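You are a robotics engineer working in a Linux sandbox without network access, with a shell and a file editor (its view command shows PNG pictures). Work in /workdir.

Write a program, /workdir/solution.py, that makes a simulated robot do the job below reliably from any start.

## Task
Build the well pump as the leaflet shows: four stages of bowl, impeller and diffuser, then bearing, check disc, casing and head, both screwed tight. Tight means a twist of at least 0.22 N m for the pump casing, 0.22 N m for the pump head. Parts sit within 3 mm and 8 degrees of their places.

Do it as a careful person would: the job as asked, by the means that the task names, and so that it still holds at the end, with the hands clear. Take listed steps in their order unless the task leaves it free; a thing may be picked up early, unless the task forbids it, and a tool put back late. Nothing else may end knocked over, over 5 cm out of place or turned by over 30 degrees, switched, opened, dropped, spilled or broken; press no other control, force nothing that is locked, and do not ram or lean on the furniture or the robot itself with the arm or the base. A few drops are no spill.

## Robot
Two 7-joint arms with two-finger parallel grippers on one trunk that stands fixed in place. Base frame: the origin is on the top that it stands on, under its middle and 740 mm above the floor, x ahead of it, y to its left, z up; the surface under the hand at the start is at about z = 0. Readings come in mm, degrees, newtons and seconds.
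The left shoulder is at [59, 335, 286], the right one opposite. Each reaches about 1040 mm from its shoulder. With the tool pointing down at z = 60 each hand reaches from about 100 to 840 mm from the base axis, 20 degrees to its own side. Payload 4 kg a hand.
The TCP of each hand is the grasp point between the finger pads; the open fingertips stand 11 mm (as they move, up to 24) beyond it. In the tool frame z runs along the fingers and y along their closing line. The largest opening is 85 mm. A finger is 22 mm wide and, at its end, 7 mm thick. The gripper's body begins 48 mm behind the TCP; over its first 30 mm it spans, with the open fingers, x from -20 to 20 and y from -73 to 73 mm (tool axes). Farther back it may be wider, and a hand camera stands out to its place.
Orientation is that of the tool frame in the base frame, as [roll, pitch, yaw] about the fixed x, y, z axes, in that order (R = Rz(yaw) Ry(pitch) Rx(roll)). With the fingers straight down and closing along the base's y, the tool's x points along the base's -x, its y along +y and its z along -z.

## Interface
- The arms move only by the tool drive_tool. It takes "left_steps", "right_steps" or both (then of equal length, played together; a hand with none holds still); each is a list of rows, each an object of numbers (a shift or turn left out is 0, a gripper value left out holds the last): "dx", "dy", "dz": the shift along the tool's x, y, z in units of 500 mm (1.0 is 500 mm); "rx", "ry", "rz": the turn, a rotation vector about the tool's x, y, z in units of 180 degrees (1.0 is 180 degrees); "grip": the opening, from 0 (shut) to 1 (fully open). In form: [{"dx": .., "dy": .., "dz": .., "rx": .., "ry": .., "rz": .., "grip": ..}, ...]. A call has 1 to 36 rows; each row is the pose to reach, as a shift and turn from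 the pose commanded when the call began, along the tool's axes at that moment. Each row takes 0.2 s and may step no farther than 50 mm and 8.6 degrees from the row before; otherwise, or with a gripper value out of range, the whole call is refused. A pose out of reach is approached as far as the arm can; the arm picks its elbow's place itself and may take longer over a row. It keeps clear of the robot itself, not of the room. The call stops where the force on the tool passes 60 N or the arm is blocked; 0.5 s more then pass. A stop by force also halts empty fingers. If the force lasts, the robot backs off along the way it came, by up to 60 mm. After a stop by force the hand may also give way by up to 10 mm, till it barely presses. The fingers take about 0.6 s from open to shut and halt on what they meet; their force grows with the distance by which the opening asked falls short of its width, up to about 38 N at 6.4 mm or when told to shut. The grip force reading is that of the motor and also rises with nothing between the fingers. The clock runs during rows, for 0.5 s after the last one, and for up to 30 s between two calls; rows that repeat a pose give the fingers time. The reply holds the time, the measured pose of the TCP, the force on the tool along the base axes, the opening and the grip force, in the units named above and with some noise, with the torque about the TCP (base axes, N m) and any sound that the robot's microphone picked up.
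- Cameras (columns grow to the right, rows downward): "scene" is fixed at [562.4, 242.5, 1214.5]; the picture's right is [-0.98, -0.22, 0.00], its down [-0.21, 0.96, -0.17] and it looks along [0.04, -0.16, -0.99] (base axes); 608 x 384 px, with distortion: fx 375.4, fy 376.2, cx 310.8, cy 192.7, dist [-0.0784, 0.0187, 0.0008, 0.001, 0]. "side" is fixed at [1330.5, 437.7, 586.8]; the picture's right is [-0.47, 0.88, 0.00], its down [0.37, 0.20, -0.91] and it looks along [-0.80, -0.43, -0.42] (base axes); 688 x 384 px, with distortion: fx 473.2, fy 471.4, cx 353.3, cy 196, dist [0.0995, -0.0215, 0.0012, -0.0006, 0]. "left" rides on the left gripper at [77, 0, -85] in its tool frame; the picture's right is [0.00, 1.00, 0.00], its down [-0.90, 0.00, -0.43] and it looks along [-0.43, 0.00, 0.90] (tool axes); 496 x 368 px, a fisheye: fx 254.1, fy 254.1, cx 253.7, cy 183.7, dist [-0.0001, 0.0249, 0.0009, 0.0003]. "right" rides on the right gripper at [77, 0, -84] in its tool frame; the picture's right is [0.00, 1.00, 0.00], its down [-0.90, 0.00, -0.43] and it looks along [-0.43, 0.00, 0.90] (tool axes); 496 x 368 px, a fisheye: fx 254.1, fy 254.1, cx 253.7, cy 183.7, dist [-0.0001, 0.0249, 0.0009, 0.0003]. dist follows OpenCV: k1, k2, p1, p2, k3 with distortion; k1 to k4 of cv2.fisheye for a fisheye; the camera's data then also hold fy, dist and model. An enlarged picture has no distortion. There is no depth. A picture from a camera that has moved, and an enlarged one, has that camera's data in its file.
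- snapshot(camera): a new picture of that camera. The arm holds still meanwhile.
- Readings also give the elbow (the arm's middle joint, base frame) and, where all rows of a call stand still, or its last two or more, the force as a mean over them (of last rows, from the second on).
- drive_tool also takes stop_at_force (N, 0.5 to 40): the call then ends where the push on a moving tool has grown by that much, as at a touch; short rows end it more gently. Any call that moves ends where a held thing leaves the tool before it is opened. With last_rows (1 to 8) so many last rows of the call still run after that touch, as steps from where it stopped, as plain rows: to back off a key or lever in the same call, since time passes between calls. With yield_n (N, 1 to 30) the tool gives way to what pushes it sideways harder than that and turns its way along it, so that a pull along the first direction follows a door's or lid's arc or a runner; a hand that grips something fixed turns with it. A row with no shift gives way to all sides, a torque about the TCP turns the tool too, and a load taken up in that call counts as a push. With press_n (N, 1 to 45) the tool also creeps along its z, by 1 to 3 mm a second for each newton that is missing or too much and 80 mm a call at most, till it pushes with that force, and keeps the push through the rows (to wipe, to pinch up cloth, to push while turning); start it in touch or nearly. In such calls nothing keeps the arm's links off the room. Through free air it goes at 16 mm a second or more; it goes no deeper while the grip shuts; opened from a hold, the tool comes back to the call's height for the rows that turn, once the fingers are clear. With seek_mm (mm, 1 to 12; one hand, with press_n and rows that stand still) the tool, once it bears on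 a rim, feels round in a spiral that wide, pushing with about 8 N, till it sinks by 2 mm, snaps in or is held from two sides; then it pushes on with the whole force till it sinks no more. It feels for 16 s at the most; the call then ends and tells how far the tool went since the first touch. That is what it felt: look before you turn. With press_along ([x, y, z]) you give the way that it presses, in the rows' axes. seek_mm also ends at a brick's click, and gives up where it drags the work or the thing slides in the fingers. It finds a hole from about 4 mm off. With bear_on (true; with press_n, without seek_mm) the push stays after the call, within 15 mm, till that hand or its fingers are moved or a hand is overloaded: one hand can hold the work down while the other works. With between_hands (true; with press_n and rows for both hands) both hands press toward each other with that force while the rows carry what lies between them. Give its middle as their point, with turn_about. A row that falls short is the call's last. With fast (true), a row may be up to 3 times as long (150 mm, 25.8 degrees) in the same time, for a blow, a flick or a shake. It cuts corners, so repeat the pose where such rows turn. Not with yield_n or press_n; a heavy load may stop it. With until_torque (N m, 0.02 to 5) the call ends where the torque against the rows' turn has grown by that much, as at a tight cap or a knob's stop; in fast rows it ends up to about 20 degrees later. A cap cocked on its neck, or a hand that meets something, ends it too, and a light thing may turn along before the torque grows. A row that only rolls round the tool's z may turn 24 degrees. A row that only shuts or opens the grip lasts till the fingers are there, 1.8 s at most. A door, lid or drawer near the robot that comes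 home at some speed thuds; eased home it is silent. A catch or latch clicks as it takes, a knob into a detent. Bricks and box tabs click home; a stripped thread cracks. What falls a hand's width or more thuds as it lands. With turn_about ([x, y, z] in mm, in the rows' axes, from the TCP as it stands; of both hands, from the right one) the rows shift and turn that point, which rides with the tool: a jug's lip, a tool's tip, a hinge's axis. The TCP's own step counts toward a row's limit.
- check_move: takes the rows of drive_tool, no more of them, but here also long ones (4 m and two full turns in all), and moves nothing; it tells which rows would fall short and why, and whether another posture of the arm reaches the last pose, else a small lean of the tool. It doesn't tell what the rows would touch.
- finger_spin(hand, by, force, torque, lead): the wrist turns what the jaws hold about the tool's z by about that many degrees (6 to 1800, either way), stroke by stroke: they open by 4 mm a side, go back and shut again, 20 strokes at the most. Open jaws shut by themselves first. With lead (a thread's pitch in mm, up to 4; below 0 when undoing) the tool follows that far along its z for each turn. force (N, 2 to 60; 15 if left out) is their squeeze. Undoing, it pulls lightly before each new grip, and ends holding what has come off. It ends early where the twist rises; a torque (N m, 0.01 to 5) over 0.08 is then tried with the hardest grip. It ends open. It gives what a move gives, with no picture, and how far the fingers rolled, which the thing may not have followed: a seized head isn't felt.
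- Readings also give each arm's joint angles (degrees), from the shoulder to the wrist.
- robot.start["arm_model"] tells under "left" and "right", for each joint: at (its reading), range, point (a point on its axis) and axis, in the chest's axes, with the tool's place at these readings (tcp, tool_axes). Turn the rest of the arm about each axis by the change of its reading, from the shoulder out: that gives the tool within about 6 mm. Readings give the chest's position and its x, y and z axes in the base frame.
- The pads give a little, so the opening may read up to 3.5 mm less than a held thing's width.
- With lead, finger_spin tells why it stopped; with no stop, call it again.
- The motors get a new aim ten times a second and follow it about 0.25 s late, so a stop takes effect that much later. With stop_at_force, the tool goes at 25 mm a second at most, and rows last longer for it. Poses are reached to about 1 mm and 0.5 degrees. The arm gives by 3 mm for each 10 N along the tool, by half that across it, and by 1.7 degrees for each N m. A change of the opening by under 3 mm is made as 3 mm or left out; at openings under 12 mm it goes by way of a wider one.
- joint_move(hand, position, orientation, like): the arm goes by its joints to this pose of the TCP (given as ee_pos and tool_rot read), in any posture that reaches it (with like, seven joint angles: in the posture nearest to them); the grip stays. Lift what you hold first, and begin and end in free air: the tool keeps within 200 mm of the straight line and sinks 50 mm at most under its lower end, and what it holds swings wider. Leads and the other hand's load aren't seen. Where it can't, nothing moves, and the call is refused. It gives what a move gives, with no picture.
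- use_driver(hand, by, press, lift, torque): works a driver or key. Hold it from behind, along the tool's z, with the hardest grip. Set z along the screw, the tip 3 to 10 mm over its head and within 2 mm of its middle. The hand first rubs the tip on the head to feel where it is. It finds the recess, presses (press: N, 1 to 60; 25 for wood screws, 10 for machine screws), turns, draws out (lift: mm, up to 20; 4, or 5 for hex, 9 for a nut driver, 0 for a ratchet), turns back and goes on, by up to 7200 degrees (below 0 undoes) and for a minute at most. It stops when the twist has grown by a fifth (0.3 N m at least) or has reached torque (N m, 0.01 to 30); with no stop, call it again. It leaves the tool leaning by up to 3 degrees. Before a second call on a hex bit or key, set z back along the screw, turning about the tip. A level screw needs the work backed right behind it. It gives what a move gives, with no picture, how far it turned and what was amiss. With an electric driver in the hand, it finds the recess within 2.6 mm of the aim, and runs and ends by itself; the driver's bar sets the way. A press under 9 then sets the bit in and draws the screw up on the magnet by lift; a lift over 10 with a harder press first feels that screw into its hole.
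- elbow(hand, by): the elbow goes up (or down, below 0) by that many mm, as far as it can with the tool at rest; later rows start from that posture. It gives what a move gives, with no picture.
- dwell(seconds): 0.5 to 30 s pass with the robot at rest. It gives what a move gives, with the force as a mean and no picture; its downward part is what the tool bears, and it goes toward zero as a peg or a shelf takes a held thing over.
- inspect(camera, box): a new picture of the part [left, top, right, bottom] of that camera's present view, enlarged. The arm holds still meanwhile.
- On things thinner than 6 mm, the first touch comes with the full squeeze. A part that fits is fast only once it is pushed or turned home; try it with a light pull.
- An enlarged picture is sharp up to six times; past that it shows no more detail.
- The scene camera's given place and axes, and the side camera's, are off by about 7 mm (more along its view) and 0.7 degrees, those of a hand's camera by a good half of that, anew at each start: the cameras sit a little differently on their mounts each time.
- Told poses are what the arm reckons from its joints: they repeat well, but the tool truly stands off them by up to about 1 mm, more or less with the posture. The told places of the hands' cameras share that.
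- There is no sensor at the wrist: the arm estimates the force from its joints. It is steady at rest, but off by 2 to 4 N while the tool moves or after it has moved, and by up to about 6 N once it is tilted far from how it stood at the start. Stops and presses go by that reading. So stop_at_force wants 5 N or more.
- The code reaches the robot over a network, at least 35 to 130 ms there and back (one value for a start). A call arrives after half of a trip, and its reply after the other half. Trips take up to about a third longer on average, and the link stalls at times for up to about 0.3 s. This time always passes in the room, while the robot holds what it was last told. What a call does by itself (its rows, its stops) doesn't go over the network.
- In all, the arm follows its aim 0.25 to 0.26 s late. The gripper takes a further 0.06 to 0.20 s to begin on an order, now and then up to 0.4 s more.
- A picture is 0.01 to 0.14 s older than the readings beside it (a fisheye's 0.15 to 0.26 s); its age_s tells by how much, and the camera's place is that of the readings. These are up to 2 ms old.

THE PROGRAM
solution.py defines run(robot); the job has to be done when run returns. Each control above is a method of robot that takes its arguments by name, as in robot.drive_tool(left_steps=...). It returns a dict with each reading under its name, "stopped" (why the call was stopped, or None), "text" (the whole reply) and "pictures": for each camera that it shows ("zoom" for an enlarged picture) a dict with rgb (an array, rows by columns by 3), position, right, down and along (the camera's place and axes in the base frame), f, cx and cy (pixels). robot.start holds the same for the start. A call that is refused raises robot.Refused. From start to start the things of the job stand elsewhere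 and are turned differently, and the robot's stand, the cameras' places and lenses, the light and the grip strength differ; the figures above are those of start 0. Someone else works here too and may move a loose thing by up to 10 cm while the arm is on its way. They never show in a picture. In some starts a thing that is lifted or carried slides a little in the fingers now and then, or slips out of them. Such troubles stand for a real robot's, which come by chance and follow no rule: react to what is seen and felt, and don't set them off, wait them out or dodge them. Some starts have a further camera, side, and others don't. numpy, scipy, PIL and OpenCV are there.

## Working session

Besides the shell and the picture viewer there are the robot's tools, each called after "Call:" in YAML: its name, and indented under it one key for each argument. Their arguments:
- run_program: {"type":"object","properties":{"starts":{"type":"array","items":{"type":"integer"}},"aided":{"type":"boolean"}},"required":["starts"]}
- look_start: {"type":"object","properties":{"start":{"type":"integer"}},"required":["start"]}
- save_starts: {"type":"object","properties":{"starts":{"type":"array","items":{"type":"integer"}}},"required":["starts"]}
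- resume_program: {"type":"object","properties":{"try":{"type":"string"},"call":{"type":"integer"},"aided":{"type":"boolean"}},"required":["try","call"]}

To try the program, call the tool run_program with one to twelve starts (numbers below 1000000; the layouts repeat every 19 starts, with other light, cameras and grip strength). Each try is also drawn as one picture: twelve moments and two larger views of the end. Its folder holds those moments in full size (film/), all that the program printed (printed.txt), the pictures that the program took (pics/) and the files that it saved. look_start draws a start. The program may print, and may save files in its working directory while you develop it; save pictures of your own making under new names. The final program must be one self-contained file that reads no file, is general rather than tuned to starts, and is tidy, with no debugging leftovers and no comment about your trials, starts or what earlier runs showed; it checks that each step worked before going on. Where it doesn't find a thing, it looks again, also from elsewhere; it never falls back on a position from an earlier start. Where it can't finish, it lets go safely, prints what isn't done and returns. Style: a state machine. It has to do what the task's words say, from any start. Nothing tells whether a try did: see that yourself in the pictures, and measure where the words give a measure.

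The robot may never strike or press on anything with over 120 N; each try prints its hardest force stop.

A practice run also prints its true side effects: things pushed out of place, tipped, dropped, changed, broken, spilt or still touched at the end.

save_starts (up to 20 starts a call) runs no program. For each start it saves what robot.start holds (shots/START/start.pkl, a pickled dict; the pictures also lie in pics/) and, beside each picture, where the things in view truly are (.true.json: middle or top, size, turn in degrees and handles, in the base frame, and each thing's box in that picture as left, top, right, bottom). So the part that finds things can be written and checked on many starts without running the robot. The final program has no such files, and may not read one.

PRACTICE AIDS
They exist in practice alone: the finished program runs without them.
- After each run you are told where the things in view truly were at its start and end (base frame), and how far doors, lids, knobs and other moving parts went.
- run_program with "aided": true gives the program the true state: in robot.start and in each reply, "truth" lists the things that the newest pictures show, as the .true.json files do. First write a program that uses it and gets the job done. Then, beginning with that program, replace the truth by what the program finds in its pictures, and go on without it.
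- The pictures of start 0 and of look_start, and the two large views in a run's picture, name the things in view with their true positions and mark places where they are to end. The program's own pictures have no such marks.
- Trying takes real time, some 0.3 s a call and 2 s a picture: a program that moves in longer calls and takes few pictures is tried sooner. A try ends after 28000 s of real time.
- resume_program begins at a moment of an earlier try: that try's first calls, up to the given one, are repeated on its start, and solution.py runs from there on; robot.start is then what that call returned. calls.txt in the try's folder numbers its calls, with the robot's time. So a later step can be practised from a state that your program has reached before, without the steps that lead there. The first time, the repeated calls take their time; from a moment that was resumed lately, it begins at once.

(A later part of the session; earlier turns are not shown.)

```bash
cd /workdir && cat dev/p3_arm.py dev/p4_room.py dev/p5_map.py
```

```text
# ---------------------------------------------------------------- the arms

class Trouble(Exception):
    """A step did not go as intended; the job takes stock and goes on."""


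class Arm:
    """One arm with its camera.  pose is what it was told; p, axes and q are what it reports."""

    def __init__(self, robot, side):
        self.robot, self.side, self.chain = robot, side, Chain(robot.start, side)
        self.read(robot.start)
        self.adopt()
        camera = View.of(robot.start["pictures"][side])
        self.camera = replace(camera, p=self.axes.T @ (camera.p - self.p), axes=camera.axes @ self.axes)
        self.mount = np.zeros(6)
        self.pump = self.shaft_yaw = None

    def read(self, reply):
        self.p = np.array(reply[self.side + "_ee_pos"], float)
        self.axes = Rotation.from_euler("xyz", reply[self.side + "_tool_rot"], degrees=True).as_matrix()
        self.q = np.array(reply[self.side + "_joint angles"], float)
        self.force = np.array(reply[self.side + "_ft_force"], float)
        self.gap = reply[self.side + "_finger_gap"]
        return reply

    def adopt(self):
        """Takes the reported pose as the one that was told."""
        self.pose = self.pose_of(self.p, self.axes)

    def pose_of(self, p, axes):
        radial = self.radial(p)
        return Pose(p, radial + wrap(bearing(axes[:, 1]) + 90 - radial),
                    float(np.degrees(np.arctan2(axes[2, 0], -axes[2, 2]))))

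    def radial(self, p):
        return bearing(p - self.chain.shoulder)

    def send(self, origin, axes, poses, gap=None, **options):
        """One call of rows that lead from the given frame to the poses."""
        rows = []
        for pose in poses:
            numbers = [*(axes.T @ (pose.p - origin) / 500), *(turn_of(axes.T @ pose.axes) / 180)]
            row = dict(zip(("dx", "dy", "dz", "rx", "ry", "rz"), map(float, numbers)))
            rows.append(row if gap is None else dict(row, grip=float(min(gap / 85, 1))))
        return self.read(self.robot.drive_tool(**{self.side + "_steps": rows}, **options))["stopped"]

    def move(self, *goals, step=45.0, gap=None, rest=1):
        """Goes through the goals with a short rest at each."""
        poses, last = [], self.pose
        for goal in goals:
            poses += self.chain.path(last, goal, step) + [goal]
            last = goal
        poses += [last] * (rest - 1)
        for first in range(0, len(poses), 36):
            rows = poses[first:first + 36]
            stopped = self.send(self.pose.p, self.pose.axes, rows, gap)
            self.pose = rows[-1]
            if stopped or norm(self.p - self.pose.p) > 15 or norm(turn_of(self.axes.T @ self.pose.axes)) > 4:
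                self.adopt()
                raise Trouble(stopped or f"the {self.side} hand fell short")

    def settle(self, tolerance=0.4):
        """Trims away what is left between the reported pose and the one that was told."""
        for _ in range(3):
            shift, swing = self.pose.p - self.p, turn_of(self.pose.axes @ self.axes.T)
            if norm(shift) < tolerance and norm(swing) < tolerance:
                return
            self.send(self.pose.p - 0.7 * shift, turn(-0.7 * swing) @ self.pose.axes, [self.pose])

    def feel(self, shift, force, step):
        """Goes by the shift until the push has grown by the force; tells whether it met something."""
        start, goal = self.pose, self.pose.shifted(shift)
        poses = self.chain.path(start, goal, step)
        for first in range(0, len(poses), 36):
            rows = poses[first:first + 36]
            stopped = self.send(self.pose.p, self.pose.axes, rows, stop_at_force=force)
            if stopped and "as was asked" not in stopped:
                self.adopt()
                raise Trouble(stopped)
            if stopped:
                self.pose = start.shifted(shift * ((self.p - start.p) @ shift) / (shift @ shift))
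                return True
            self.pose = rows[-1]
        return False

    def grip(self, gap):
        self.send(self.pose.p, self.pose.axes, [self.pose], gap)

    def take_posture(self, q):
        tcp, tool, _, _ = self.chain.forward(q)
        self.read(self.robot.joint_move(hand=self.side, position=tcp.tolist(), like=q.tolist(),
                                        orientation=Rotation.from_matrix(tool).as_euler("xyz", degrees=True).tolist()))
        self.adopt()

    def over(self, point, height, az, lean):
        """The pose that puts the camera at this height straight above the point."""
        return Pose(at_height(point, height) - tool_axes(az, lean) @ self.camera.corrected(self.mount).p, az, lean)

    def look(self, point=None, radius=None):
        """A picture from the hand's camera; enlarged round the point if one is given."""
        if point is None:
            picture = self.robot.snapshot(camera=self.side)["pictures"][self.side]
        else:
            now = replace(self.camera, p=self.p + self.axes @ self.camera.p, axes=self.camera.axes @ self.axes.T)
            box = now.corrected(self.mount).box_round(point, radius)
            picture = self.robot.inspect(camera=self.side, box=box)["pictures"]["zoom"]
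        return View.of(picture).corrected(self.mount)



# ---------------------------------------------------------------- the room

LEAFLET_WIDTH, LEAFLET_HEIGHT, LEAFLET_LEAN, WALL_BEHIND_LEAFLET = 430.0, 255.0, 34.0, 205.0


@dataclass
class Leaflet:
    """The middle of the leaflet's lower edge, and the level directions into it and into the wall."""
    foot: np.ndarray
    back: np.ndarray
    wall: np.ndarray

    def distance(self, points):
        """How far the points are from the leaflet and from the wall behind it."""
        v = points - self.foot
        depth, across = v @ self.back, np.abs(v @ np.cross(UP, self.back))
        slope = np.radians(LEAFLET_LEAN)
        card = np.max([v[..., 2] * np.sin(slope) - depth * np.cos(slope), across - LEAFLET_WIDTH / 2,
                       v[..., 2] - LEAFLET_HEIGHT, -depth], axis=0)
        return np.minimum(card, WALL_BEHIND_LEAFLET - v @ self.wall)


def upright(p, radius, height):
    """A cylinder [middle, axis, radius, half length] that stands on the table."""
    return np.concatenate([at_height(p, height / 2), UP, [radius, height / 2]])


def cylinder_distance(points, cylinders):
    """The distance of each point from the nearest cylinder."""
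    v = points[:, None] - cylinders[:, :3]
    along = (v * cylinders[:, 3:6]).sum(-1)
    out = np.sqrt(np.maximum((v * v).sum(-1) - along ** 2, 0)) - cylinders[:, 6]
    beyond = np.abs(along) - cylinders[:, 7]
    outside = np.hypot(np.maximum(out, 0), np.maximum(beyond, 0))
    return (outside + np.minimum(np.maximum(out, beyond), 0)).min(1)
# ---------------------------------------------------------------- finding things on the table

class TableMap:
    """A square of a picture laid flat on the table, in tones against the table's own colour."""

    def __init__(self, view, middle, reach, balls, leaflet=None, cell=2.0):
        steps = np.arange(-reach, reach + 1, cell)
        self.view, self.cell = view, cell
        self.points = at_height(middle, 10) + np.stack(np.meshgrid(steps, steps, [0], indexing="ij"), -1)[:, :, 0]
        self.colours, self.shown = view.sample(self.points)
        rays = self.points - view.p
        rays /= np.linalg.norm(rays, axis=2, keepdims=True)
        self.shown &= rays[..., 2] < -0.68
        for ball in balls:
            v = ball[:3] - view.p
            if norm(v) > ball[3] + 20:
                self.shown &= rays @ v < np.sqrt(v @ v - ball[3] ** 2)
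        for height in np.arange(0, min(view.p[2], 260), 40) if leaflet else ():
            self.shown &= leaflet.distance(view.p + rays * ((height - view.p[2]) / rays[..., 2:])) > 8
        table = np.median(self.colours[self.shown], 0) if self.shown.any() else np.zeros(3)
        filled = np.where(self.shown[..., None], self.colours, table).astype(np.uint8)
        local = cv2.resize(cv2.medianBlur(filled[::5, ::5].copy(), 21), self.shown.shape)
        cast = tones(local, 128.0)[..., 1:]
        self.shown &= np.abs(cast - 0.05).max(2) < 0.2
        if self.shown.any():
            self.shown &= np.abs(cast - np.median(cast[self.shown], 0)).max(2) < 0.1
        self.tone = tones(self.colours, local)

    def like(self, ranges):
        """Where lightness, chroma and hue lie within the ranges."""
        light, red, yellow = np.moveaxis(self.tone, -1, 0)
        values = light, np.hypot(red, yellow), np.degrees(np.arctan2(yellow, red))
        return np.all([between(v, *limits) for v, limits in zip(values, ranges)], 0) & self.shown

    def match(self, mask, size, inside, around):
        """By how much the mask fills one shape more than another; both are functions of x and y."""
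        steps = np.arange(-np.ceil(size / self.cell), np.ceil(size / self.cell) + 1) * self.cell
        x, y = np.meshgrid(steps, steps, indexing="ij")
        kernel = inside(x, y) / inside(x, y).sum() - around(x, y) / around(x, y).sum()
        return cv2.filter2D(mask.astype(np.float32), -1, kernel, borderType=cv2.BORDER_CONSTANT)

    def match_turned(self, mask, size, inside, around, yaws, where=lambda yaw: 1):
        """The best match of shapes that may be turned: its score, place and yaw."""
        best = (-1.0, None, None)
        for yaw in yaws:
            c, s, _ = heading(yaw)
            score = self.match(mask(yaw), size, *(lambda x, y, f=f: f(c * x + s * y, c * y - s * x) for f in (inside, around)))
            score *= where(yaw)
            if score.max() > best[0]:
                best = score.max(), self.points.reshape(-1, 3)[score.argmax()], float(yaw)
        return best

    def foot(self, point, height):
        """The spot under a thing that shows at this point of the map and has its middle at this height."""
        return at_height(self.view.p + (point - self.view.p) * (self.view.p[2] - height) / (self.view.p[2] - 10), 0)

    def near(self, p, radius):
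        return np.linalg.norm(self.points[..., :2] - p[:2], axis=2) < radius

    def bare(self, part):
        """Whether the map shows nothing but table where the part was."""
        spot = self.near(part.p, part.cylinder[6:].max() + 5)
        if spot.sum() < 50 or self.shown[spot].mean() < 0.95:
            return False
        tone = self.tone[self.near(part.p, part.kind.radius + 5)]
        return np.percentile(np.abs(tone - np.median(tone, 0)).max(1), 92) < 0.07 and abs(tone[:, 0].mean()) < 0.3

    def stands_out(self, point, radius):
        """The contrast against the table that a round part's rim reaches on nearly all sides."""
        radii = radius + np.array([-8, -6, -4, -2, 0, 2, 8, 11, 14])
        cells = (point - self.points[0, 0] + heading(np.arange(0.0, 360, 10))[:, None] * radii[:, None]) / self.cell
        cells = cells[..., 1::-1].astype(np.float32)
        shown = cv2.remap(self.shown.astype(np.uint8), cells, None, cv2.INTER_NEAREST)[:, :7].all(1)
        if shown.mean() < 0.65:
            return 0.0
        tone = cv2.remap(self.tone, cells, None, cv2.INTER_LINEAR)[shown]
        face = np.median(tone[:, :4], (0, 1))
        along = tone @ face / max(norm(face), 1e-6)
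        return np.percentile(along[:, :6].max(1) - np.maximum(along[:, 6:].min(1), 0), 12) / max(norm(face), 0.2)

    def casing(self):
        """The lying casing, if any: a patch of its size whose shading runs in straight bands."""
        light = cv2.GaussianBlur(self.tone[..., 0], (0, 0), 0.8)
        grey = cv2.erode(self.like(CASING.tone).astype(np.uint8), np.ones((3, 3)))
        slope = np.stack([*np.gradient(light), 0 * light], -1)

        def bands(yaw):
            return grey * np.clip((np.abs(slope @ heading(yaw + 90)) - 3 * np.abs(slope @ heading(yaw))) / 0.02, 0, 1)

        score, point, yaw = self.match_turned(bands, 110, lambda x, y: outside(x, y, 62, 30) < 0,
                                              lambda x, y: between(outside(x, y, 68, 28), 10, 30), range(0, 180, 6))
        return [Part(CASING, self.foot(point, 28), yaw, score)] if score > 0.3 else []

    def parts(self):
        """The loose parts in view; the kinds that are surest to tell claim their spots first."""
        found = []
        for kind in (IMPELLER, DISC, BEARING, HEAD, CASING, DIFFUSER, BOWL):
            if kind is CASING:
                found += self.casing()
                continue
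            r = kind.radius
            score = self.match(self.like(kind.tone), r + 20, lambda x, y: between(np.hypot(x, y), 0.45 * r, r),
                               lambda x, y: between(np.hypot(x, y), r + 8, r + 18))
            while score.max() > 0.45:
                point = self.points.reshape(-1, 3)[score.argmax()]
                part = Part(kind, self.foot(point, 0.6 * kind.height), score=score.max())
                if all(other.distance(part.p) > 15 for other in found) and self.stands_out(point, r) > 0.36:
                    found.append(part)
                score[self.near(point, 2 * r)] = 0
        return found

    def plate(self):
        """The green plate with the brass base on it: score, place and yaw."""
        green = self.like((ANY, (0.15, 9), (130, 180))) | self.like((ANY, (0.15, 9), (-180, -160)))
        return self.match_turned(lambda yaw: green, 110, lambda x, y: (outside(x, y, 60, 50) < 0) & (np.hypot(x, y) > 32),
                                 lambda x, y: between(outside(x, y, 60, 50), 5, 20), range(0, 180, 6))

    def leaflet(self, pump, plate_yaw):
        """The leaflet, from the edge of its paper that faces the pump; the wall is square to the plate."""
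        table = np.median(self.colours[self.near(pump, 300)], 0)
        tone = tones(self.colours, table)
        paper = (tone[..., 0] > 0.15) & (np.abs(tone[..., 1:]) < 0.12).all(2)
        half = LEAFLET_WIDTH / 2
        score, point, yaw = self.match_turned(
            lambda yaw: paper, half + 50, lambda x, y: outside(x - 25, y, 25, half) < 0,
            lambda x, y: between(outside(x - 25, y, 25, half), 0, 30) & (x < 30), range(0, 360, 3),
            where=lambda yaw: (self.points - pump) @ heading(yaw) > 120)
        return score, Leaflet(self.foot(point, 0), heading(yaw), heading(yaw + wrap(plate_yaw - yaw, 90)))


def tones(colours, table):
    r, g, b = np.moveaxis((colours + 8.0) / (table + 8.0), -1, 0)
    light = (r + g + b) / 3
    return np.stack([np.log(light), (r - g) / light, (g - b) / light], -1).astype(np.float32)


def between(x, low, high):
    return (x >= low) & (x <= high)


def outside(x, y, half_x, half_y):
    return np.maximum(np.abs(x) - half_x, np.abs(y) - half_y)
```

```bash
cd /workdir && cat dev/p6_fit.py dev/p7_plan.py; cat tmp/mk.py tmp/lib.py; cat dev/dbg.py 2>/dev/null
```

```text
# ---------------------------------------------------------------- fitting outlines to close-up pictures
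# An outline is an array of points (n, 2, 3): each place with the direction across the edge there.

def circle(radius, height, count=60):
    normals = heading(np.arange(count) * 360 / count)
    return np.stack([radius * normals + height * UP, normals], 1)


def polygon(distances, half_lengths, height, count):
    """The sides of a polygon, the first facing along x."""
    sides = []
    for i, (distance, half) in enumerate(zip(distances, half_lengths)):
        normal = heading(i * 360 / len(distances))
        points = distance * normal + height * UP + np.linspace(-half, half, count)[:, None] * np.cross(UP, normal)
        sides.append(np.stack([points, 0 * points + normal], 1))
    return np.vstack(sides)


def hexagon(across, height):
    return polygon([across / 2] * 6, [0.21 * across] * 6, height, 7)


def placed(outline, p, axes):
    return outline @ axes.T + np.stack([p, np.zeros(3)])


def edge_strength(view, outline, offsets, blur, light=1.0):
    """How fast the colour changes across each point of the outline, at these offsets from it."""
    colours, shown = view.sample(outline[:, :1] + outline[:, 1:] * offsets[:, None])
    step = offsets[1] - offsets[0]
    slope = gaussian_filter1d(tones(colours, 128.0) * (light, 1, 1), blur / step, axis=1, order=1) / step
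    return np.linalg.norm(slope, axis=2) * shown.all(1)[:, None]


def fit_outlines(scene, x, expected, spread, reaches, light=1.0):
    """Adjusts x until the outlines lie on the nearest edges; scene(x) gives (view, outline) pairs.

    Returns x, which keeps to the expected values within their spread, and the share of the points that fit.
    """
    for reach in reaches:
        offsets, marks = np.linspace(-1.5 * reach, 1.5 * reach, 61), []
        for view, outline in scene(x):
            strength = edge_strength(view, outline, offsets, max(0.2, reach / 8), light)
            best = (strength * np.exp(-0.5 * (offsets / reach) ** 2))[:, 1:-1].argmax(1) + 1
            left, peak, right = (strength[np.arange(len(best)), best + i] for i in (-1, 0, 1))
            found = offsets[best] + 0.025 * reach * np.clip((left - right) / (left - 2 * peak + right - 1e-9), -1, 1)
            points, normals = outline[:, 0], outline[:, 1]
            pixels = view.project(points + normals * found[:, None])
            across = view.project(points + normals * (found[:, None] + 1)) - pixels
            marks.append((pixels, across / (across ** 2).sum(1, keepdims=True), peak > 0.02))

        def misses(x):
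            return np.concatenate([((view.project(outline[:, 0]) - pixels) * across).sum(1)[seen]
                                   for (view, outline), (pixels, across, seen) in zip(scene(x), marks)])

        def residuals(x):
            miss = misses(x) * 4 / reach
            return np.concatenate([miss / np.sqrt(1 + miss ** 2) * np.sqrt(60 / max(len(miss), 60)),
                                   (x - expected) / spread])

        x = least_squares(residuals, x, method="lm", max_nfev=150).x
    return x, (np.abs(misses(x)) < reach / 2).sum() / sum(len(seen) for _, _, seen in marks)


def best_of(view, outlines, width=0.5):
    """Which of the outlines lies on the most edge."""
    inner, outer = (tones(view.sample(outlines[:, :, 0] + outlines[:, :, 1] * side)[0], 128.0)
                    for side in (-width, width))
    return np.minimum(np.linalg.norm(inner - outer, axis=2), 0.2).sum(1).argmax()


def grid(step, *reaches):
    """Shifts that fill a box; each reach is a vector from its middle to one of its faces."""
    shares = np.meshgrid(*[np.linspace(-1, 1, 2 * int(np.ceil(norm(reach) / step)) + 1) for reach in reaches])
    return np.stack(shares, -1).reshape(-1, len(reaches)) @ np.array(reaches, float)


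def shifted(outline, shifts):
    return outline + np.stack([shifts, 0 * shifts], 1)[:, None]


def fit_round(view, kind, p, axes, shifts, spread):
    """A round part near the given frame, tried at the shifts: its place, its axes and the share that fits.

    spread tells how far it may be off along its three axes, and tilted about the first two.
    """
    outline = np.vstack([circle(*edge) for edge in kind.circles])
    first = shifts[best_of(view, shifted(placed(outline, p, axes), shifts))] @ axes

    def frame(x):
        return p + axes @ x[:3], axes @ turn([x[3], x[4], 0])

    x, share = fit_outlines(lambda x: [(view, placed(outline, *frame(x)))], np.append(first, [0, 0]),
                            np.zeros(5), np.array(spread), (1.2, 0.8, 0.6))
    return *frame(x), share


def fit_bore(view, p, axes):
    """How the impeller's hexagonal bore is turned in its frame."""
    twists = np.arange(-30, 30, 0.5)
    bore = hexagon(BORE, IMPELLER.height)
    return twists[best_of(view, np.array([placed(bore, p, axes @ turn(t * UP)) for t in twists]), 0.3)]


def fit_lying_casing(view, part):
    """The lying casing as seen from above: its spot, its yaw and the share that fits."""
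    arc = np.radians(np.linspace(-65, 65, 20))
    ends = [((68 * s, 28 * np.sin(a), 28 + 28 * np.cos(a)), (s, 0, 0)) for s in (1, -1) for a in arc]
    sides = [((x, 27.9 * s, 31), (0, s, 0)) for s in (1, -1) for x in np.linspace(-62, 62, 20)]
    outline = np.array(ends + sides)
    shifts = grid(2.0, 26 * heading(part.yaw), 14 * heading(part.yaw + 90))
    tries = np.array([(*(part.p + shift)[:2], part.yaw + t) for t in range(-8, 9, 2) for shift in shifts])
    outlines = np.vstack([shifted(placed(outline, part.p, turn((part.yaw + t) * UP)), shifts) for t in range(-8, 9, 2)])
    x = tries[best_of(view, outlines, 1.2)]
    x, share = fit_outlines(lambda x: [(view, placed(outline, at_height(x, 0), turn(x[2] * UP)))], x, x,
                            np.full(3, 5.0), (2.5, 1.5))
    return at_height(x, 0), x[2], share


BORE = 8.6
PLATE = polygon([60, 50, 60, 50], [42, 52, 42, 52], 5.6, 20)
BRASS, SHAFT = circle(28.05, 54.5), hexagon(8, 172.7)


def calibrate(views, pump, yaw):
    """From views above the bare base: the camera's mount, the pump's place and turn, and the share that fits."""
    x = expected = np.array([0, 0, 0, 0, 0, 0, pump[0], pump[1], yaw], float)
    for outline, reaches in ((PLATE, (14, 8, 4)), (np.vstack([PLATE, BRASS]), (3, 2)),
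                             (np.vstack([PLATE, BRASS, SHAFT]), (1.5, 1, 0.7))):
        def scene(x, outline=outline):
            return [(view.corrected(x[:6]), placed(outline, at_height(x[6:], 0), turn(x[8] * UP))) for view in views]

        x, share = fit_outlines(scene, x, expected, np.array([6, 6, 6, 0.6, 0.6, 0.6, 50, 50, 50]), reaches, light=0.3)
    return x[:6], at_height(x[6:], 0), x[8], share
# ---------------------------------------------------------------- what is known, and what can be done

PARKED = np.array([0.0, -30.0, 0.0, 122.0, 0.0, 63.0, 0.0])
MAST = [upright((0, 0), 52, 90), upright((-20, 0), 40, 900), np.array([-12, 0, 100, 1, 0, 0, 31, 95])]
SHAFT_TOP = 175.0
PALM = 48.0     # from the TCP back to the gripper's body
CARRY = 228.0   # the height of a carried part's underside
HOVER = 120.0   # the height of the TCP for the last look at a part


@dataclass(frozen=True)
class Hold:
    """How a part sits in the hand.

    offset is the middle of its underside in the tool frame, lean the tool's lean at which it
    stands upright, and twist the turn of its bore against the tool's az.
    """
    kind: Kind
    offset: np.ndarray
    lean: float
    twist: float = 0.0

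    @classmethod
    def on(cls, kind, lean):
        if kind is CASING:
            return cls(kind, 5 * UP - kind.height / 2 * tool_axes(0, lean)[2], lean)
        c, s, _ = heading(lean)
        tip = finger_tip(kind.width)
        tcp = np.array([11 * c - tip * s - 3, 0, 11 * s + tip * c + kind.hold])
        return cls(kind, -tcp @ tool_axes(0, lean), lean)

    @property
    def opening(self):
        return min(self.kind.width + 22, 85)

    def upright(self, spot, height, az):
        """The hand's pose with the part upright, its underside at this height over the spot."""
        return Pose(at_height(spot, height) - tool_axes(az, self.lean) @ self.offset, az, self.lean)

    def on_table(self, spot, az):
        """The hand's pose with the part at rest on the table; the casing lies, its upper end toward az."""
        if self.kind is not CASING:
            return self.upright(spot, 0, az)
        underside = at_height(spot, CASING.radius) - CASING.height / 2 * heading(az)
        return Pose(underside - tool_axes(az, self.lean - 90) @ self.offset, az, self.lean - 90)

    def aloft(self, pose):
        """The pose raised, if need be, until the part would clear the pump."""
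        return pose.raised_to(max(pose.p[2], self.upright(pose.p, CARRY, 0).p[2]))

    def frame(self, arm):
        """Where the part is now, and its axes."""
        return arm.p + arm.axes @ self.offset, arm.axes @ tool_axes(0, self.lean).T


@dataclass(frozen=True)
class Stance:
    """An arm in a pose and posture, real or thought of; room is the least clearance on the way there."""
    arm: Arm
    pose: Pose
    q: np.ndarray
    room: float = np.inf

    @classmethod
    def now(cls, arm):
        return cls(arm, arm.pose, arm.q)

    @classmethod
    def parked(cls, arm):
        return cls(arm, arm.pose_of(*arm.chain.forward(PARKED)[:2]), PARKED)


class Room:
    """What is known of the table and the things on it."""

    def __init__(self, arms):
        self.arms, self.pump, self.leaflet, self.parts, self.built = arms, None, None, [], 63.0
        self.failures = []

    def fixtures(self, pump_top=None):
        """Cylinders round the mast and the pump; the pump may be cut off at a height."""
        if self.pump is None:
            return MAST
        stack = [upright(self.pump, 28, self.built), upright(self.pump, 8, max(self.built, SHAFT_TOP))]
        return MAST + [upright(self.pump, 76, 11), upright(self.pump, 38, 25)] + (
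            [upright(self.pump, 28, pump_top)] if pump_top else stack)

    def screens(self):
        """Balls round all that hides the table."""
        balls = [arm.chain.body(arm.q, arm.gap) for arm in self.arms]
        balls += [[(*arm.chain.shoulder[:2], z, 62) for z in range(10, 290, 40)] for arm in self.arms]
        balls.append([(0, 0, 20, 58), (0, 0, 60, 50), (-50, 0, 100, 40), (0, 0, 100, 40), (50, 0, 100, 40)])
        if self.pump is not None:
            balls.append([(*self.pump[:2], z, 36 if z < self.built else 12) for z in range(15, 200, 15)])
        return np.vstack(balls)

    def notice(self, view, middle, reach):
        """Brings the list of loose parts up to date with a picture; returns those that it shows."""
        table = TableMap(view, middle, reach, self.screens(), self.leaflet)
        table.shown &= table.points[..., 0] > -20
        seen = [part for part in table.parts() if norm(part.p - self.pump) > 45]
        self.parts = seen + [old for old in self.parts if not table.bare(old) and all(
            new.distance(old.p) > (25 if new.kind is old.kind else 0) for new in seen)]
        return seen

    def is_free(self, part):
        """Whether there is room for the part at its spot, and for the fingers round it."""
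        middle, axis, (radius, half) = np.split(part.cylinder, [3, 6])
        points = middle + np.linspace(-half, half, 5)[:, None] * axis
        others = self.fixtures() + [other.cylinder for other in self.parts]
        others += [upright(arm.chain.shoulder, 90, 340) for arm in self.arms]
        return (cylinder_distance(points, np.array(others)).min() > radius + 20
                and not (self.leaflet and self.leaflet.distance(points).min() < radius + 30))

    def rehearse(self, stance, route, without=None, pump_top=None):
        """Runs a route of (pose, opening) in thought, the other arm parked: the stance at its end, or None."""
        arm, start, q, room = stance.arm, stance.pose, stance.q, stance.room
        other = next(a for a in self.arms if a is not arm).chain
        cylinders = np.array(self.fixtures(pump_top) + [upright(other.shoulder, 55, 340)]
                             + [part.cylinder for part in self.parts if part is not without])
        column, other_arm = upright(arm.chain.shoulder, 60, 340)[None], other.body(PARKED, 85)
        for goal, gap in route:
            for pose in arm.chain.path(start, goal, 30.0):
                q = arm.chain.follow(q, pose)
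                if q is None:
                    return None
                balls = arm.chain.body(q, gap)
                middles, radii = balls[:, :3], balls[:, 3]
                spare = [cylinder_distance(middles, cylinders) - radii, (middles[:, 2] - radii)[6:] + 3,
                         cylinder_distance(middles[:24], column) - radii[:24], [arm.chain.slack(q) - 2],
                         (np.linalg.norm(middles[:, None] - other_arm[:, :3], axis=2) - other_arm[:, 3]).min(1)
                         - radii - 20]
                if self.leaflet:
                    spare.append(self.leaflet.distance(middles) - radii - 12)
                room = min(room, *map(np.min, spare))
                if room < 0:
                    return None
            start = goal
        return Stance(arm, start, q, room)


@dataclass(frozen=True)
class Pick:
    """A way to take a part from the table."""
    arm: Arm
    part: Part
    hold: Hold
    az: float

    @property
    def grasp(self):
        return self.hold.on_table(self.part.p, self.az)

    @property
    def lookout(self):
        if self.part.kind is CASING:
            return self.arm.over(self.part.p, 320, self.az, 20)
        return self.grasp.raised_to(HOVER)

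    def approach(self, start):
        """The way from the start to where the camera sees the part."""
        if norm((start.p - self.lookout.p)[:2]) < 40 and start.p[2] < CARRY and abs(start.az - self.az) < 10:
            return [self.lookout]
        return [self.hold.aloft(start), self.hold.aloft(self.lookout), self.lookout]

    def descent(self):
        return [self.grasp.raised_to(HOVER), self.grasp]


def first_good(options, enough=7.0, tries=12):
    """Of (stance, value) options in order of preference: the first with enough room, else the roomiest."""
    found = []
    for stance, value in options:
        if stance and stance.room >= enough:
            return stance, value
        found += [(stance, value)] if stance else []
        if len(found) >= tries:
            break
    return max(found, key=lambda option: option[0].room, default=(None, None))


def plan_dock(room, stance, hold, seat):
    """The az at which to lower the held part onto the pump, with the stance after it."""
    arm, radial = stance.arm, stance.arm.radial(room.pump)
    if hold.lean < 27 and hold.upright(room.pump, seat, 0).p[2] + PALM < SHAFT_TOP + 6:
        return None, None
    choices = radial + np.arange(-120, 121, 20)
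    if hold.kind is IMPELLER:
        choices = radial + wrap(arm.shaft_yaw - hold.twist - radial, 60) + np.arange(-120, 121, 60)

    def option(az):
        above = room.rehearse(stance, [(hold.upright(room.pump, CARRY, az), hold.kind.width)])
        down = [(hold.upright(room.pump, seat - 5, az), hold.opening)]
        return above and room.rehearse(above, down, pump_top=seat - 20), az

    return first_good(map(option, sorted(choices, key=lambda az: abs(az - radial) + 0.3 * abs(az - stance.pose.az))))


def plan_pick(room, stances, parts, onward, upper_end=None):
    """The handiest way to take one of the parts after which onward(stance, hold) finds a way on."""
    picks = []
    for stance, part in product(stances, parts):
        radial = stance.arm.radial(part.p)
        azs, leans = radial + np.arange(-165, 166, 15), (30, 38, 46, 15, 0, -10)
        if part.kind is CASING:
            leans = (60, 70, 80, 90, 105, 120)
            azs = [radial + wrap(az - radial) for az in (part.yaw, part.yaw + 180)
                   if upper_end is None or abs(wrap(az - upper_end)) < 90]
        awkward = (3 * stances.index(stance) + abs(norm((part.p - stance.arm.chain.shoulder)[:2]) - 480) / 100
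                   + 20 * max(0.6 - part.score, 0))
        for az, lean in product(azs, leans):
            failures = sum(6 if abs(az - tried) < 20 else 3 for spot, tried in room.failures if part.distance(spot) < 0)
            picks.append((awkward + failures + abs(az - radial) / 30 + abs(lean - leans[0]) / 4,
                          stance, Pick(stance.arm, part, Hold.on(part.kind, lean), az)))

    def option(stance, pick):
        route = [(pose, pick.hold.opening) for pose in pick.approach(stance.pose) + pick.descent()]
        lifted = room.rehearse(stance, route + [(pick.hold.aloft(pick.grasp), pick.part.kind.width)], pick.part)
        return lifted and onward(lifted, pick.hold)[0], pick

    return first_good(option(stance, pick) for _, stance, pick in sorted(picks, key=lambda pick: pick[0]))


def plan_put_down(room, stance, hold, seat):
    """Where and how to put the held part down so that it can be taken from there to the pump, either way up."""
    arm, kind, places = stance.arm, hold.kind, []
    for radius, angle in product((160, 240), range(0, 360, 30)):
        spot = room.pump + radius * heading(angle)
        for turned in (-90, 90, -60, 60, -120, 120) if kind is CASING else (0, -45, 45):
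            part = Part(kind, spot, arm.radial(spot) + turned, 1.0)
            if room.is_free(part):
                places.append((abs(norm((spot - arm.chain.shoulder)[:2]) - 450) + norm(spot - stance.pose.p) / 4
                               + 2 * abs(abs(turned) - (90 if kind is CASING else 0)), part))

    def option(part):
        down = hold.on_table(part.p, part.yaw)
        after = room.rehearse(stance, [(hold.aloft(down), kind.width), (down, hold.opening),
                                       (hold.aloft(down), hold.opening)])
        for end in (part.yaw, part.yaw + 180) if kind is CASING else (None,):
            again = after and plan_pick(room, [after], [part], lambda *held: plan_dock(room, *held, seat), end)[0]
            after = again and replace(after, room=again.room)
        return after, part

    return first_good((option(part) for _, part in sorted(places, key=lambda place: place[0])), tries=4)
import sys,glob
s=''.join(open(f).read().rstrip('\n')+'\n\n\n' for f in sys.argv[1:]).rstrip('\n')+'\n'
open('solution.py','w').write(s)
import sys,json,glob,pickle,importlib.util,numpy as np,cv2
np.set_printoptions(precision=1,suppress=True,linewidth=200)
def mod(*files):
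    import types
    m=types.ModuleType('sol'); sys.modules['sol']=m
    src=''.join(open('/workdir/dev/'+f).read()+'\n\n' for f in files); open('/workdir/tmp/_m.py','w').write(src)
    exec(compile(src,'/workdir/tmp/_m.py','exec'),m.__dict__); return m
def pic(f):
    f=f.replace('.png','').replace('.json',''); z=json.load(open(f+'.json')); z['rgb']=cv2.imread(f+'.png')[:,:,::-1]; return z
def pics(run,pat='*'): return sorted(f for f in glob.glob(f'/workdir/runs/{run}/pics/{pat}.png'))
def truth(s):
    th={}
    for f in glob.glob(f'/workdir/shots/{s%19}/pics/*.true.json'):
        for t in json.load(open(f))['things']: th[(t['name'],tuple(t['centre']))]=t
    return list(th.values())
def start(s): return pickle.load(open(f'/workdir/shots/{s%19}/start.pkl','rb'))
def sheet(ims,cols,out='/workdir/tmp/a.png',scale=1):
    h=max(i.shape[0] for i in ims); w=max(i.shape[1] for i in ims); rows=-(-len(ims)//cols); M=np.zeros((rows*h,cols*w,3),np.uint8)
    for k,i in enumerate(ims):
        i=np.clip(i,0,255).astype(np.uint8); i=i if i.ndim==3 else np.dstack([i]*3)
        M[k//cols*h:k//cols*h+i.shape[0],k%cols*w:k%cols*w+i.shape[1]]=i
    if scale!=1: M=cv2.resize(M,None,fx=scale,fy=scale,interpolation=cv2.INTER_AREA)
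    cv2.imwrite(out,M[:,:,::-1])
```

```bash
cd /workdir && cat dev/e5.py | head -150; cat tmp/t18.py; cat tmp/t16.py; ls runs | tail -30
```

```text
LEAFLET_LEAN,LEAFLET_WIDTH,LEAFLET_HEIGHT,WALL_BEHIND_LEAFLET=35,430,310,220
def run(robot):
    np.set_printoptions(precision=1,suppress=True,linewidth=200)
    L=Arm(robot,'left'); Rr=Arm(robot,'right'); mL=mount(L)
    CL=Chain(robot.start,'left'); CR=Chain(robot.start,'right')
    Rr.go([330,-300,400],DOWN)
    S=np.array([485.25,6.3,0.])
    L.go([500,150,300],DOWN); L.go(L.p,Rz(90)@DOWN); L.go(L.p,hand(0,0)); L.go(L.p,hand(22,30))
    cur=[Pose(L.p,22,30)]
    def mv(goal,step=45,grip=None,**kw):
        poses=[(s.p,s.axes,grip) for s in replace(cur[0],p=L.p).steps_to(goal,step)]
        while poses:
            r=L.drive(poses[:36],**kw); poses=poses[36:]
            if r['stopped']: break
        cur[0]=goal
        return r
    things=robot.start['truth']; left=list(things)
    def cycle(name,g,low,seat,H):
        opts=[]
        for t in left:
            if name not in t['name']: continue
            cyl=[upright(S,78,12),upright(S,30,63),upright([-20,0],60,900)]+[upright(u['centre'],u['size'][0]/2,u['size'][2]) if u['tilt']==0 else np.r_[u['centre'],heading(u['yaw']),28,68] for u in left if u is not t]
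            ob=Obstacles(cyl,Leaflet(np.array([700,-270,0.]),np.array([0,-1,0.])),upright(CL.shoulder,50,340),CR.body(Rr.q,85))
            P=at_height(t['centre'],0)
            for lean in (30,38,46):
                for az in (np.arange(-180,150,15.) if name!='impeller' else 22+t['yaw']%60+np.arange(-240,120,60.)):
                    gp=Pose(tcp_for(P,az,lean,g,low),az,lean)
                    o=rehearse(CL,L.q,cur[0],[(gp.raised_to(240),g+20),(gp,g+20)],ob)
                    if o: opts.append((abs(az-22)/10+(lean-30)-min(o[1],15)-min(o[2],20)/2,len(opts),t,gp))
                if opts and opts[-1][2] is t: break
            if opts: break
        _,_,t,gp=min(opts); left.remove(t); P=at_height(t['centre'],0)
        print(name,P,gp.az,gp.lean)
        mv(gp.raised_to(240),grip=g+20); mv(gp.shifted([0,0,20])); mv(gp,step=15); mv(gp); L.grip(0); 
        off=L.R.T@(P-L.p)
        mv(gp.raised_to(240)); R=hand(22,gp.lean); over=Pose(S+[0,0,max(182,seat+10)]-R@off,22,gp.lean)
        mv(over.raised_to(240)); mv(over); mv(over)
        z0=(L.p+L.R@off)[2]
        if name=='impeller':
            for z in list(np.arange(176,160,-4.))+list(np.arange(155,seat+5,-15.))+[seat+3,seat,seat-2,seat-3]:
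                r=mv(over.shifted([0,0,z-z0]),step=3,stop_at_force=38); print('  z',z,L.p+L.R@off,L.F,L.T,r['stopped'],[l for l in r['text'].split('\n') if 'sound' in l or 'hear' in l])
        else:
            r=mv(over.shifted([0,0,seat+5-z0]),step=5,stop_at_force=10); print('  near',L.p+L.R@off,L.F,r['stopped'])
            r=mv(over.shifted([0,0,seat-8-z0]),step=1,stop_at_force=10); print('  seat',L.p+L.R@off,L.F,str(r['stopped'])[:20])
        L.grip(g+12); mv(over.raised_to(250))
        r=robot.inspect(camera='side',box=[320,150,435,265]); print([x for x in tr(r)])
    for k in range(4):
        cycle('bowl',50,1.5,63+25*k,14); cycle('impeller',16,9,68+25*k,25); cycle('diffuser',50,3.5,74+25*k,14)
    cycle('bearing',50,1.5,163,17)
    cycle('check',12,8,176,26)
    robot.snapshot(camera='left')
from lib import *
import time
S=mod('p1_geom.py','p0_kinds.py','p2_view.py','p3_arm.py','p4_room.py','p5_map.py','p6_fit.py','p7_plan.py')
STEPS=[(k,b+25*i) for i in range(4) for k,b in((S.BOWL,63),(S.IMPELLER,67),(S.DIFFUSER,74))]+[(S.BEARING,163),(S.DISC,175),(S.CASING,61),(S.HEAD,189)]
K=[S.BOWL,S.IMPELLER,S.DIFFUSER,S.BEARING,S.DISC,S.CASING,S.HEAD]
class R: pass
def setup(s):
    run=f'017_start{s}' if s<10 else f'018_start{s}'; r=R(); r.start=start(s); arms=[S.Arm(r,k) for k in('left','right')]
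    for a in arms: st=S.Stance.parked(a); a.q,a.pose=st.q,st.pose; a.shaft_yaw=90
    room=S.Room(arms); v=S.View.of(pic(pics(run,'*scene')[-1])); M=S.TableMap(v,[450,0],660,room.screens(),cell=4.); _,p,y=M.plate(); room.leaflet=M.leaflet(p,y)[1]
    P=np.array([(485,5,0),(345,-65,0),(345,-15,0),(295,-15,0),(345,35,0),(345,135,0),(295,-65,0)],float); room.pump=P[np.linalg.norm(P-p,axis=1).argmin()]; room.leaflet.foot+=room.pump-S.at_height(p,0)
    room.parts=[S.Part(next(k for k in K if k.name in u['name']),S.at_height(u['centre'],0),u['yaw'],1) for u in truth(s)]
    return arms,room
if __name__=='__main__':
  for s in map(int,sys.argv[1:]):
    arms,room=setup(s); cur=S.Stance.parked(arms[0]); out=[]; t0=time.time()
    for kind,seat in STEPS:
        other=S.Stance.parked(next(a for a in arms if a is not cur.arm)); parts=[p for p in room.parts if p.kind is kind]
        on=lambda st,h:S.plan_dock(room,st,h,seat)
        st,pick=S.plan_pick(room,[cur,other],parts,on)
        if not st:
            st2,pk=S.plan_pick(room,[cur,other],parts,lambda st,h:S.plan_put_down(room,st,h,seat)); out.append(f'(relay:{st2 and round(st2.room)}:{pk and pk.hold.lean})')
        elif kind is S.CASING:
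            room.parts.remove(pick.part); up=room.rehearse(st,[(pick.hold.aloft(st.pose),56)],pump_top=10); s3,pt=S.plan_put_down(room,S.replace(up,room=99),pick.hold,seat); out.append(f'(flip:{s3 and round(s3.room)}:{pick.hold.lean})'); room.parts.append(pick.part)
        if not st: out.append(f'NONE:{kind.name}{parts[0].p[:2]}'); room.parts.remove(parts[0]); continue
        out.append(f'{pick.arm.side[0]}{pick.az-pick.arm.radial(pick.part.p):.0f}/{pick.hold.lean}/{st.pose.az-pick.arm.radial(room.pump):.0f}'+(f'({st.room:.0f})' if st.room<7 else '')); room.parts.remove(pick.part); room.built=seat+kind.height
        up=pick.hold.aloft(st.pose); cur=room.rehearse(st,[(up,70)],pump_top=10) or S.Stance.parked(pick.arm); cur=S.replace(cur,room=np.inf)
    print(s,*out,round(time.time()-t0),'s')
from lib import *
import time
np.set_printoptions(precision=2)
S=mod('p1_geom.py','p0_kinds.py','p2_view.py','p4_room.py','p5_map.py','p6_fit.py'); ims=[]
for s in range(10,19):
    run=f'018_start{s}'; fs=pics(run,'*zoom')[-8::2]; V=[S.View.of(pic(f)) for f in fs]
    w=S.View.of(pic(pics(run,'*left')[-1])); t0=time.time()
    sc,p,yaw=S.TableMap(w,w.p,160,[]).plate()
    m,P,y,sh=S.calibrate(V[1:],p,yaw); t1=time.time()
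    m2,P2,y2,sh2=S.calibrate(V,p,yaw)
    # per view pump position with this mount
    O=np.vstack([S.PLATE,S.BRASS,S.SHAFT]); dv=[]
    for v in V:
        x,q=S.fit_outlines(lambda x:[(v.corrected(m),S.placed(O,x[:3],S.turn([x[3],x[4],y+x[5]])if 0 else S.turn(x[3:])@S.turn(y*S.UP)))],np.r_[P,0,0,0],np.r_[P,0,0,0],np.ones(6)*5,(1.5,1,.7),0.3); dv.append(np.r_[x[:3]-P,q])
    print(s,round(sc,2),p[:2],m,P[:2],round(y,2),round(sh,2),round(t1-t0,1),'d4',m2[:3]-m[:3],(P2-P)[:2]); print('    ',*dv)
    v=V[2].corrected(m); im=v.rgb.astype(np.uint8).copy()
    for q in v.project(S.placed(O,P,S.turn(y*S.UP))[:,0]): cv2.circle(im,(int(q[0]+.5),int(q[1]+.5)),0,(255,0,255),1)
    ims.append(im)
sheet(ims[3:7],4)
006_start0
007_start0
008_start0
009_start0
010_start0
011_start0
012_start0
013_start0
014_start0
015_start0
016_start0
017_start0
017_start1
017_start2
017_start3
017_start4
017_start5
017_start6
017_start7
017_start8
017_start9
018_start10
018_start11
018_start12
018_start13
018_start14
018_start15
018_start16
018_start17
018_start18
```

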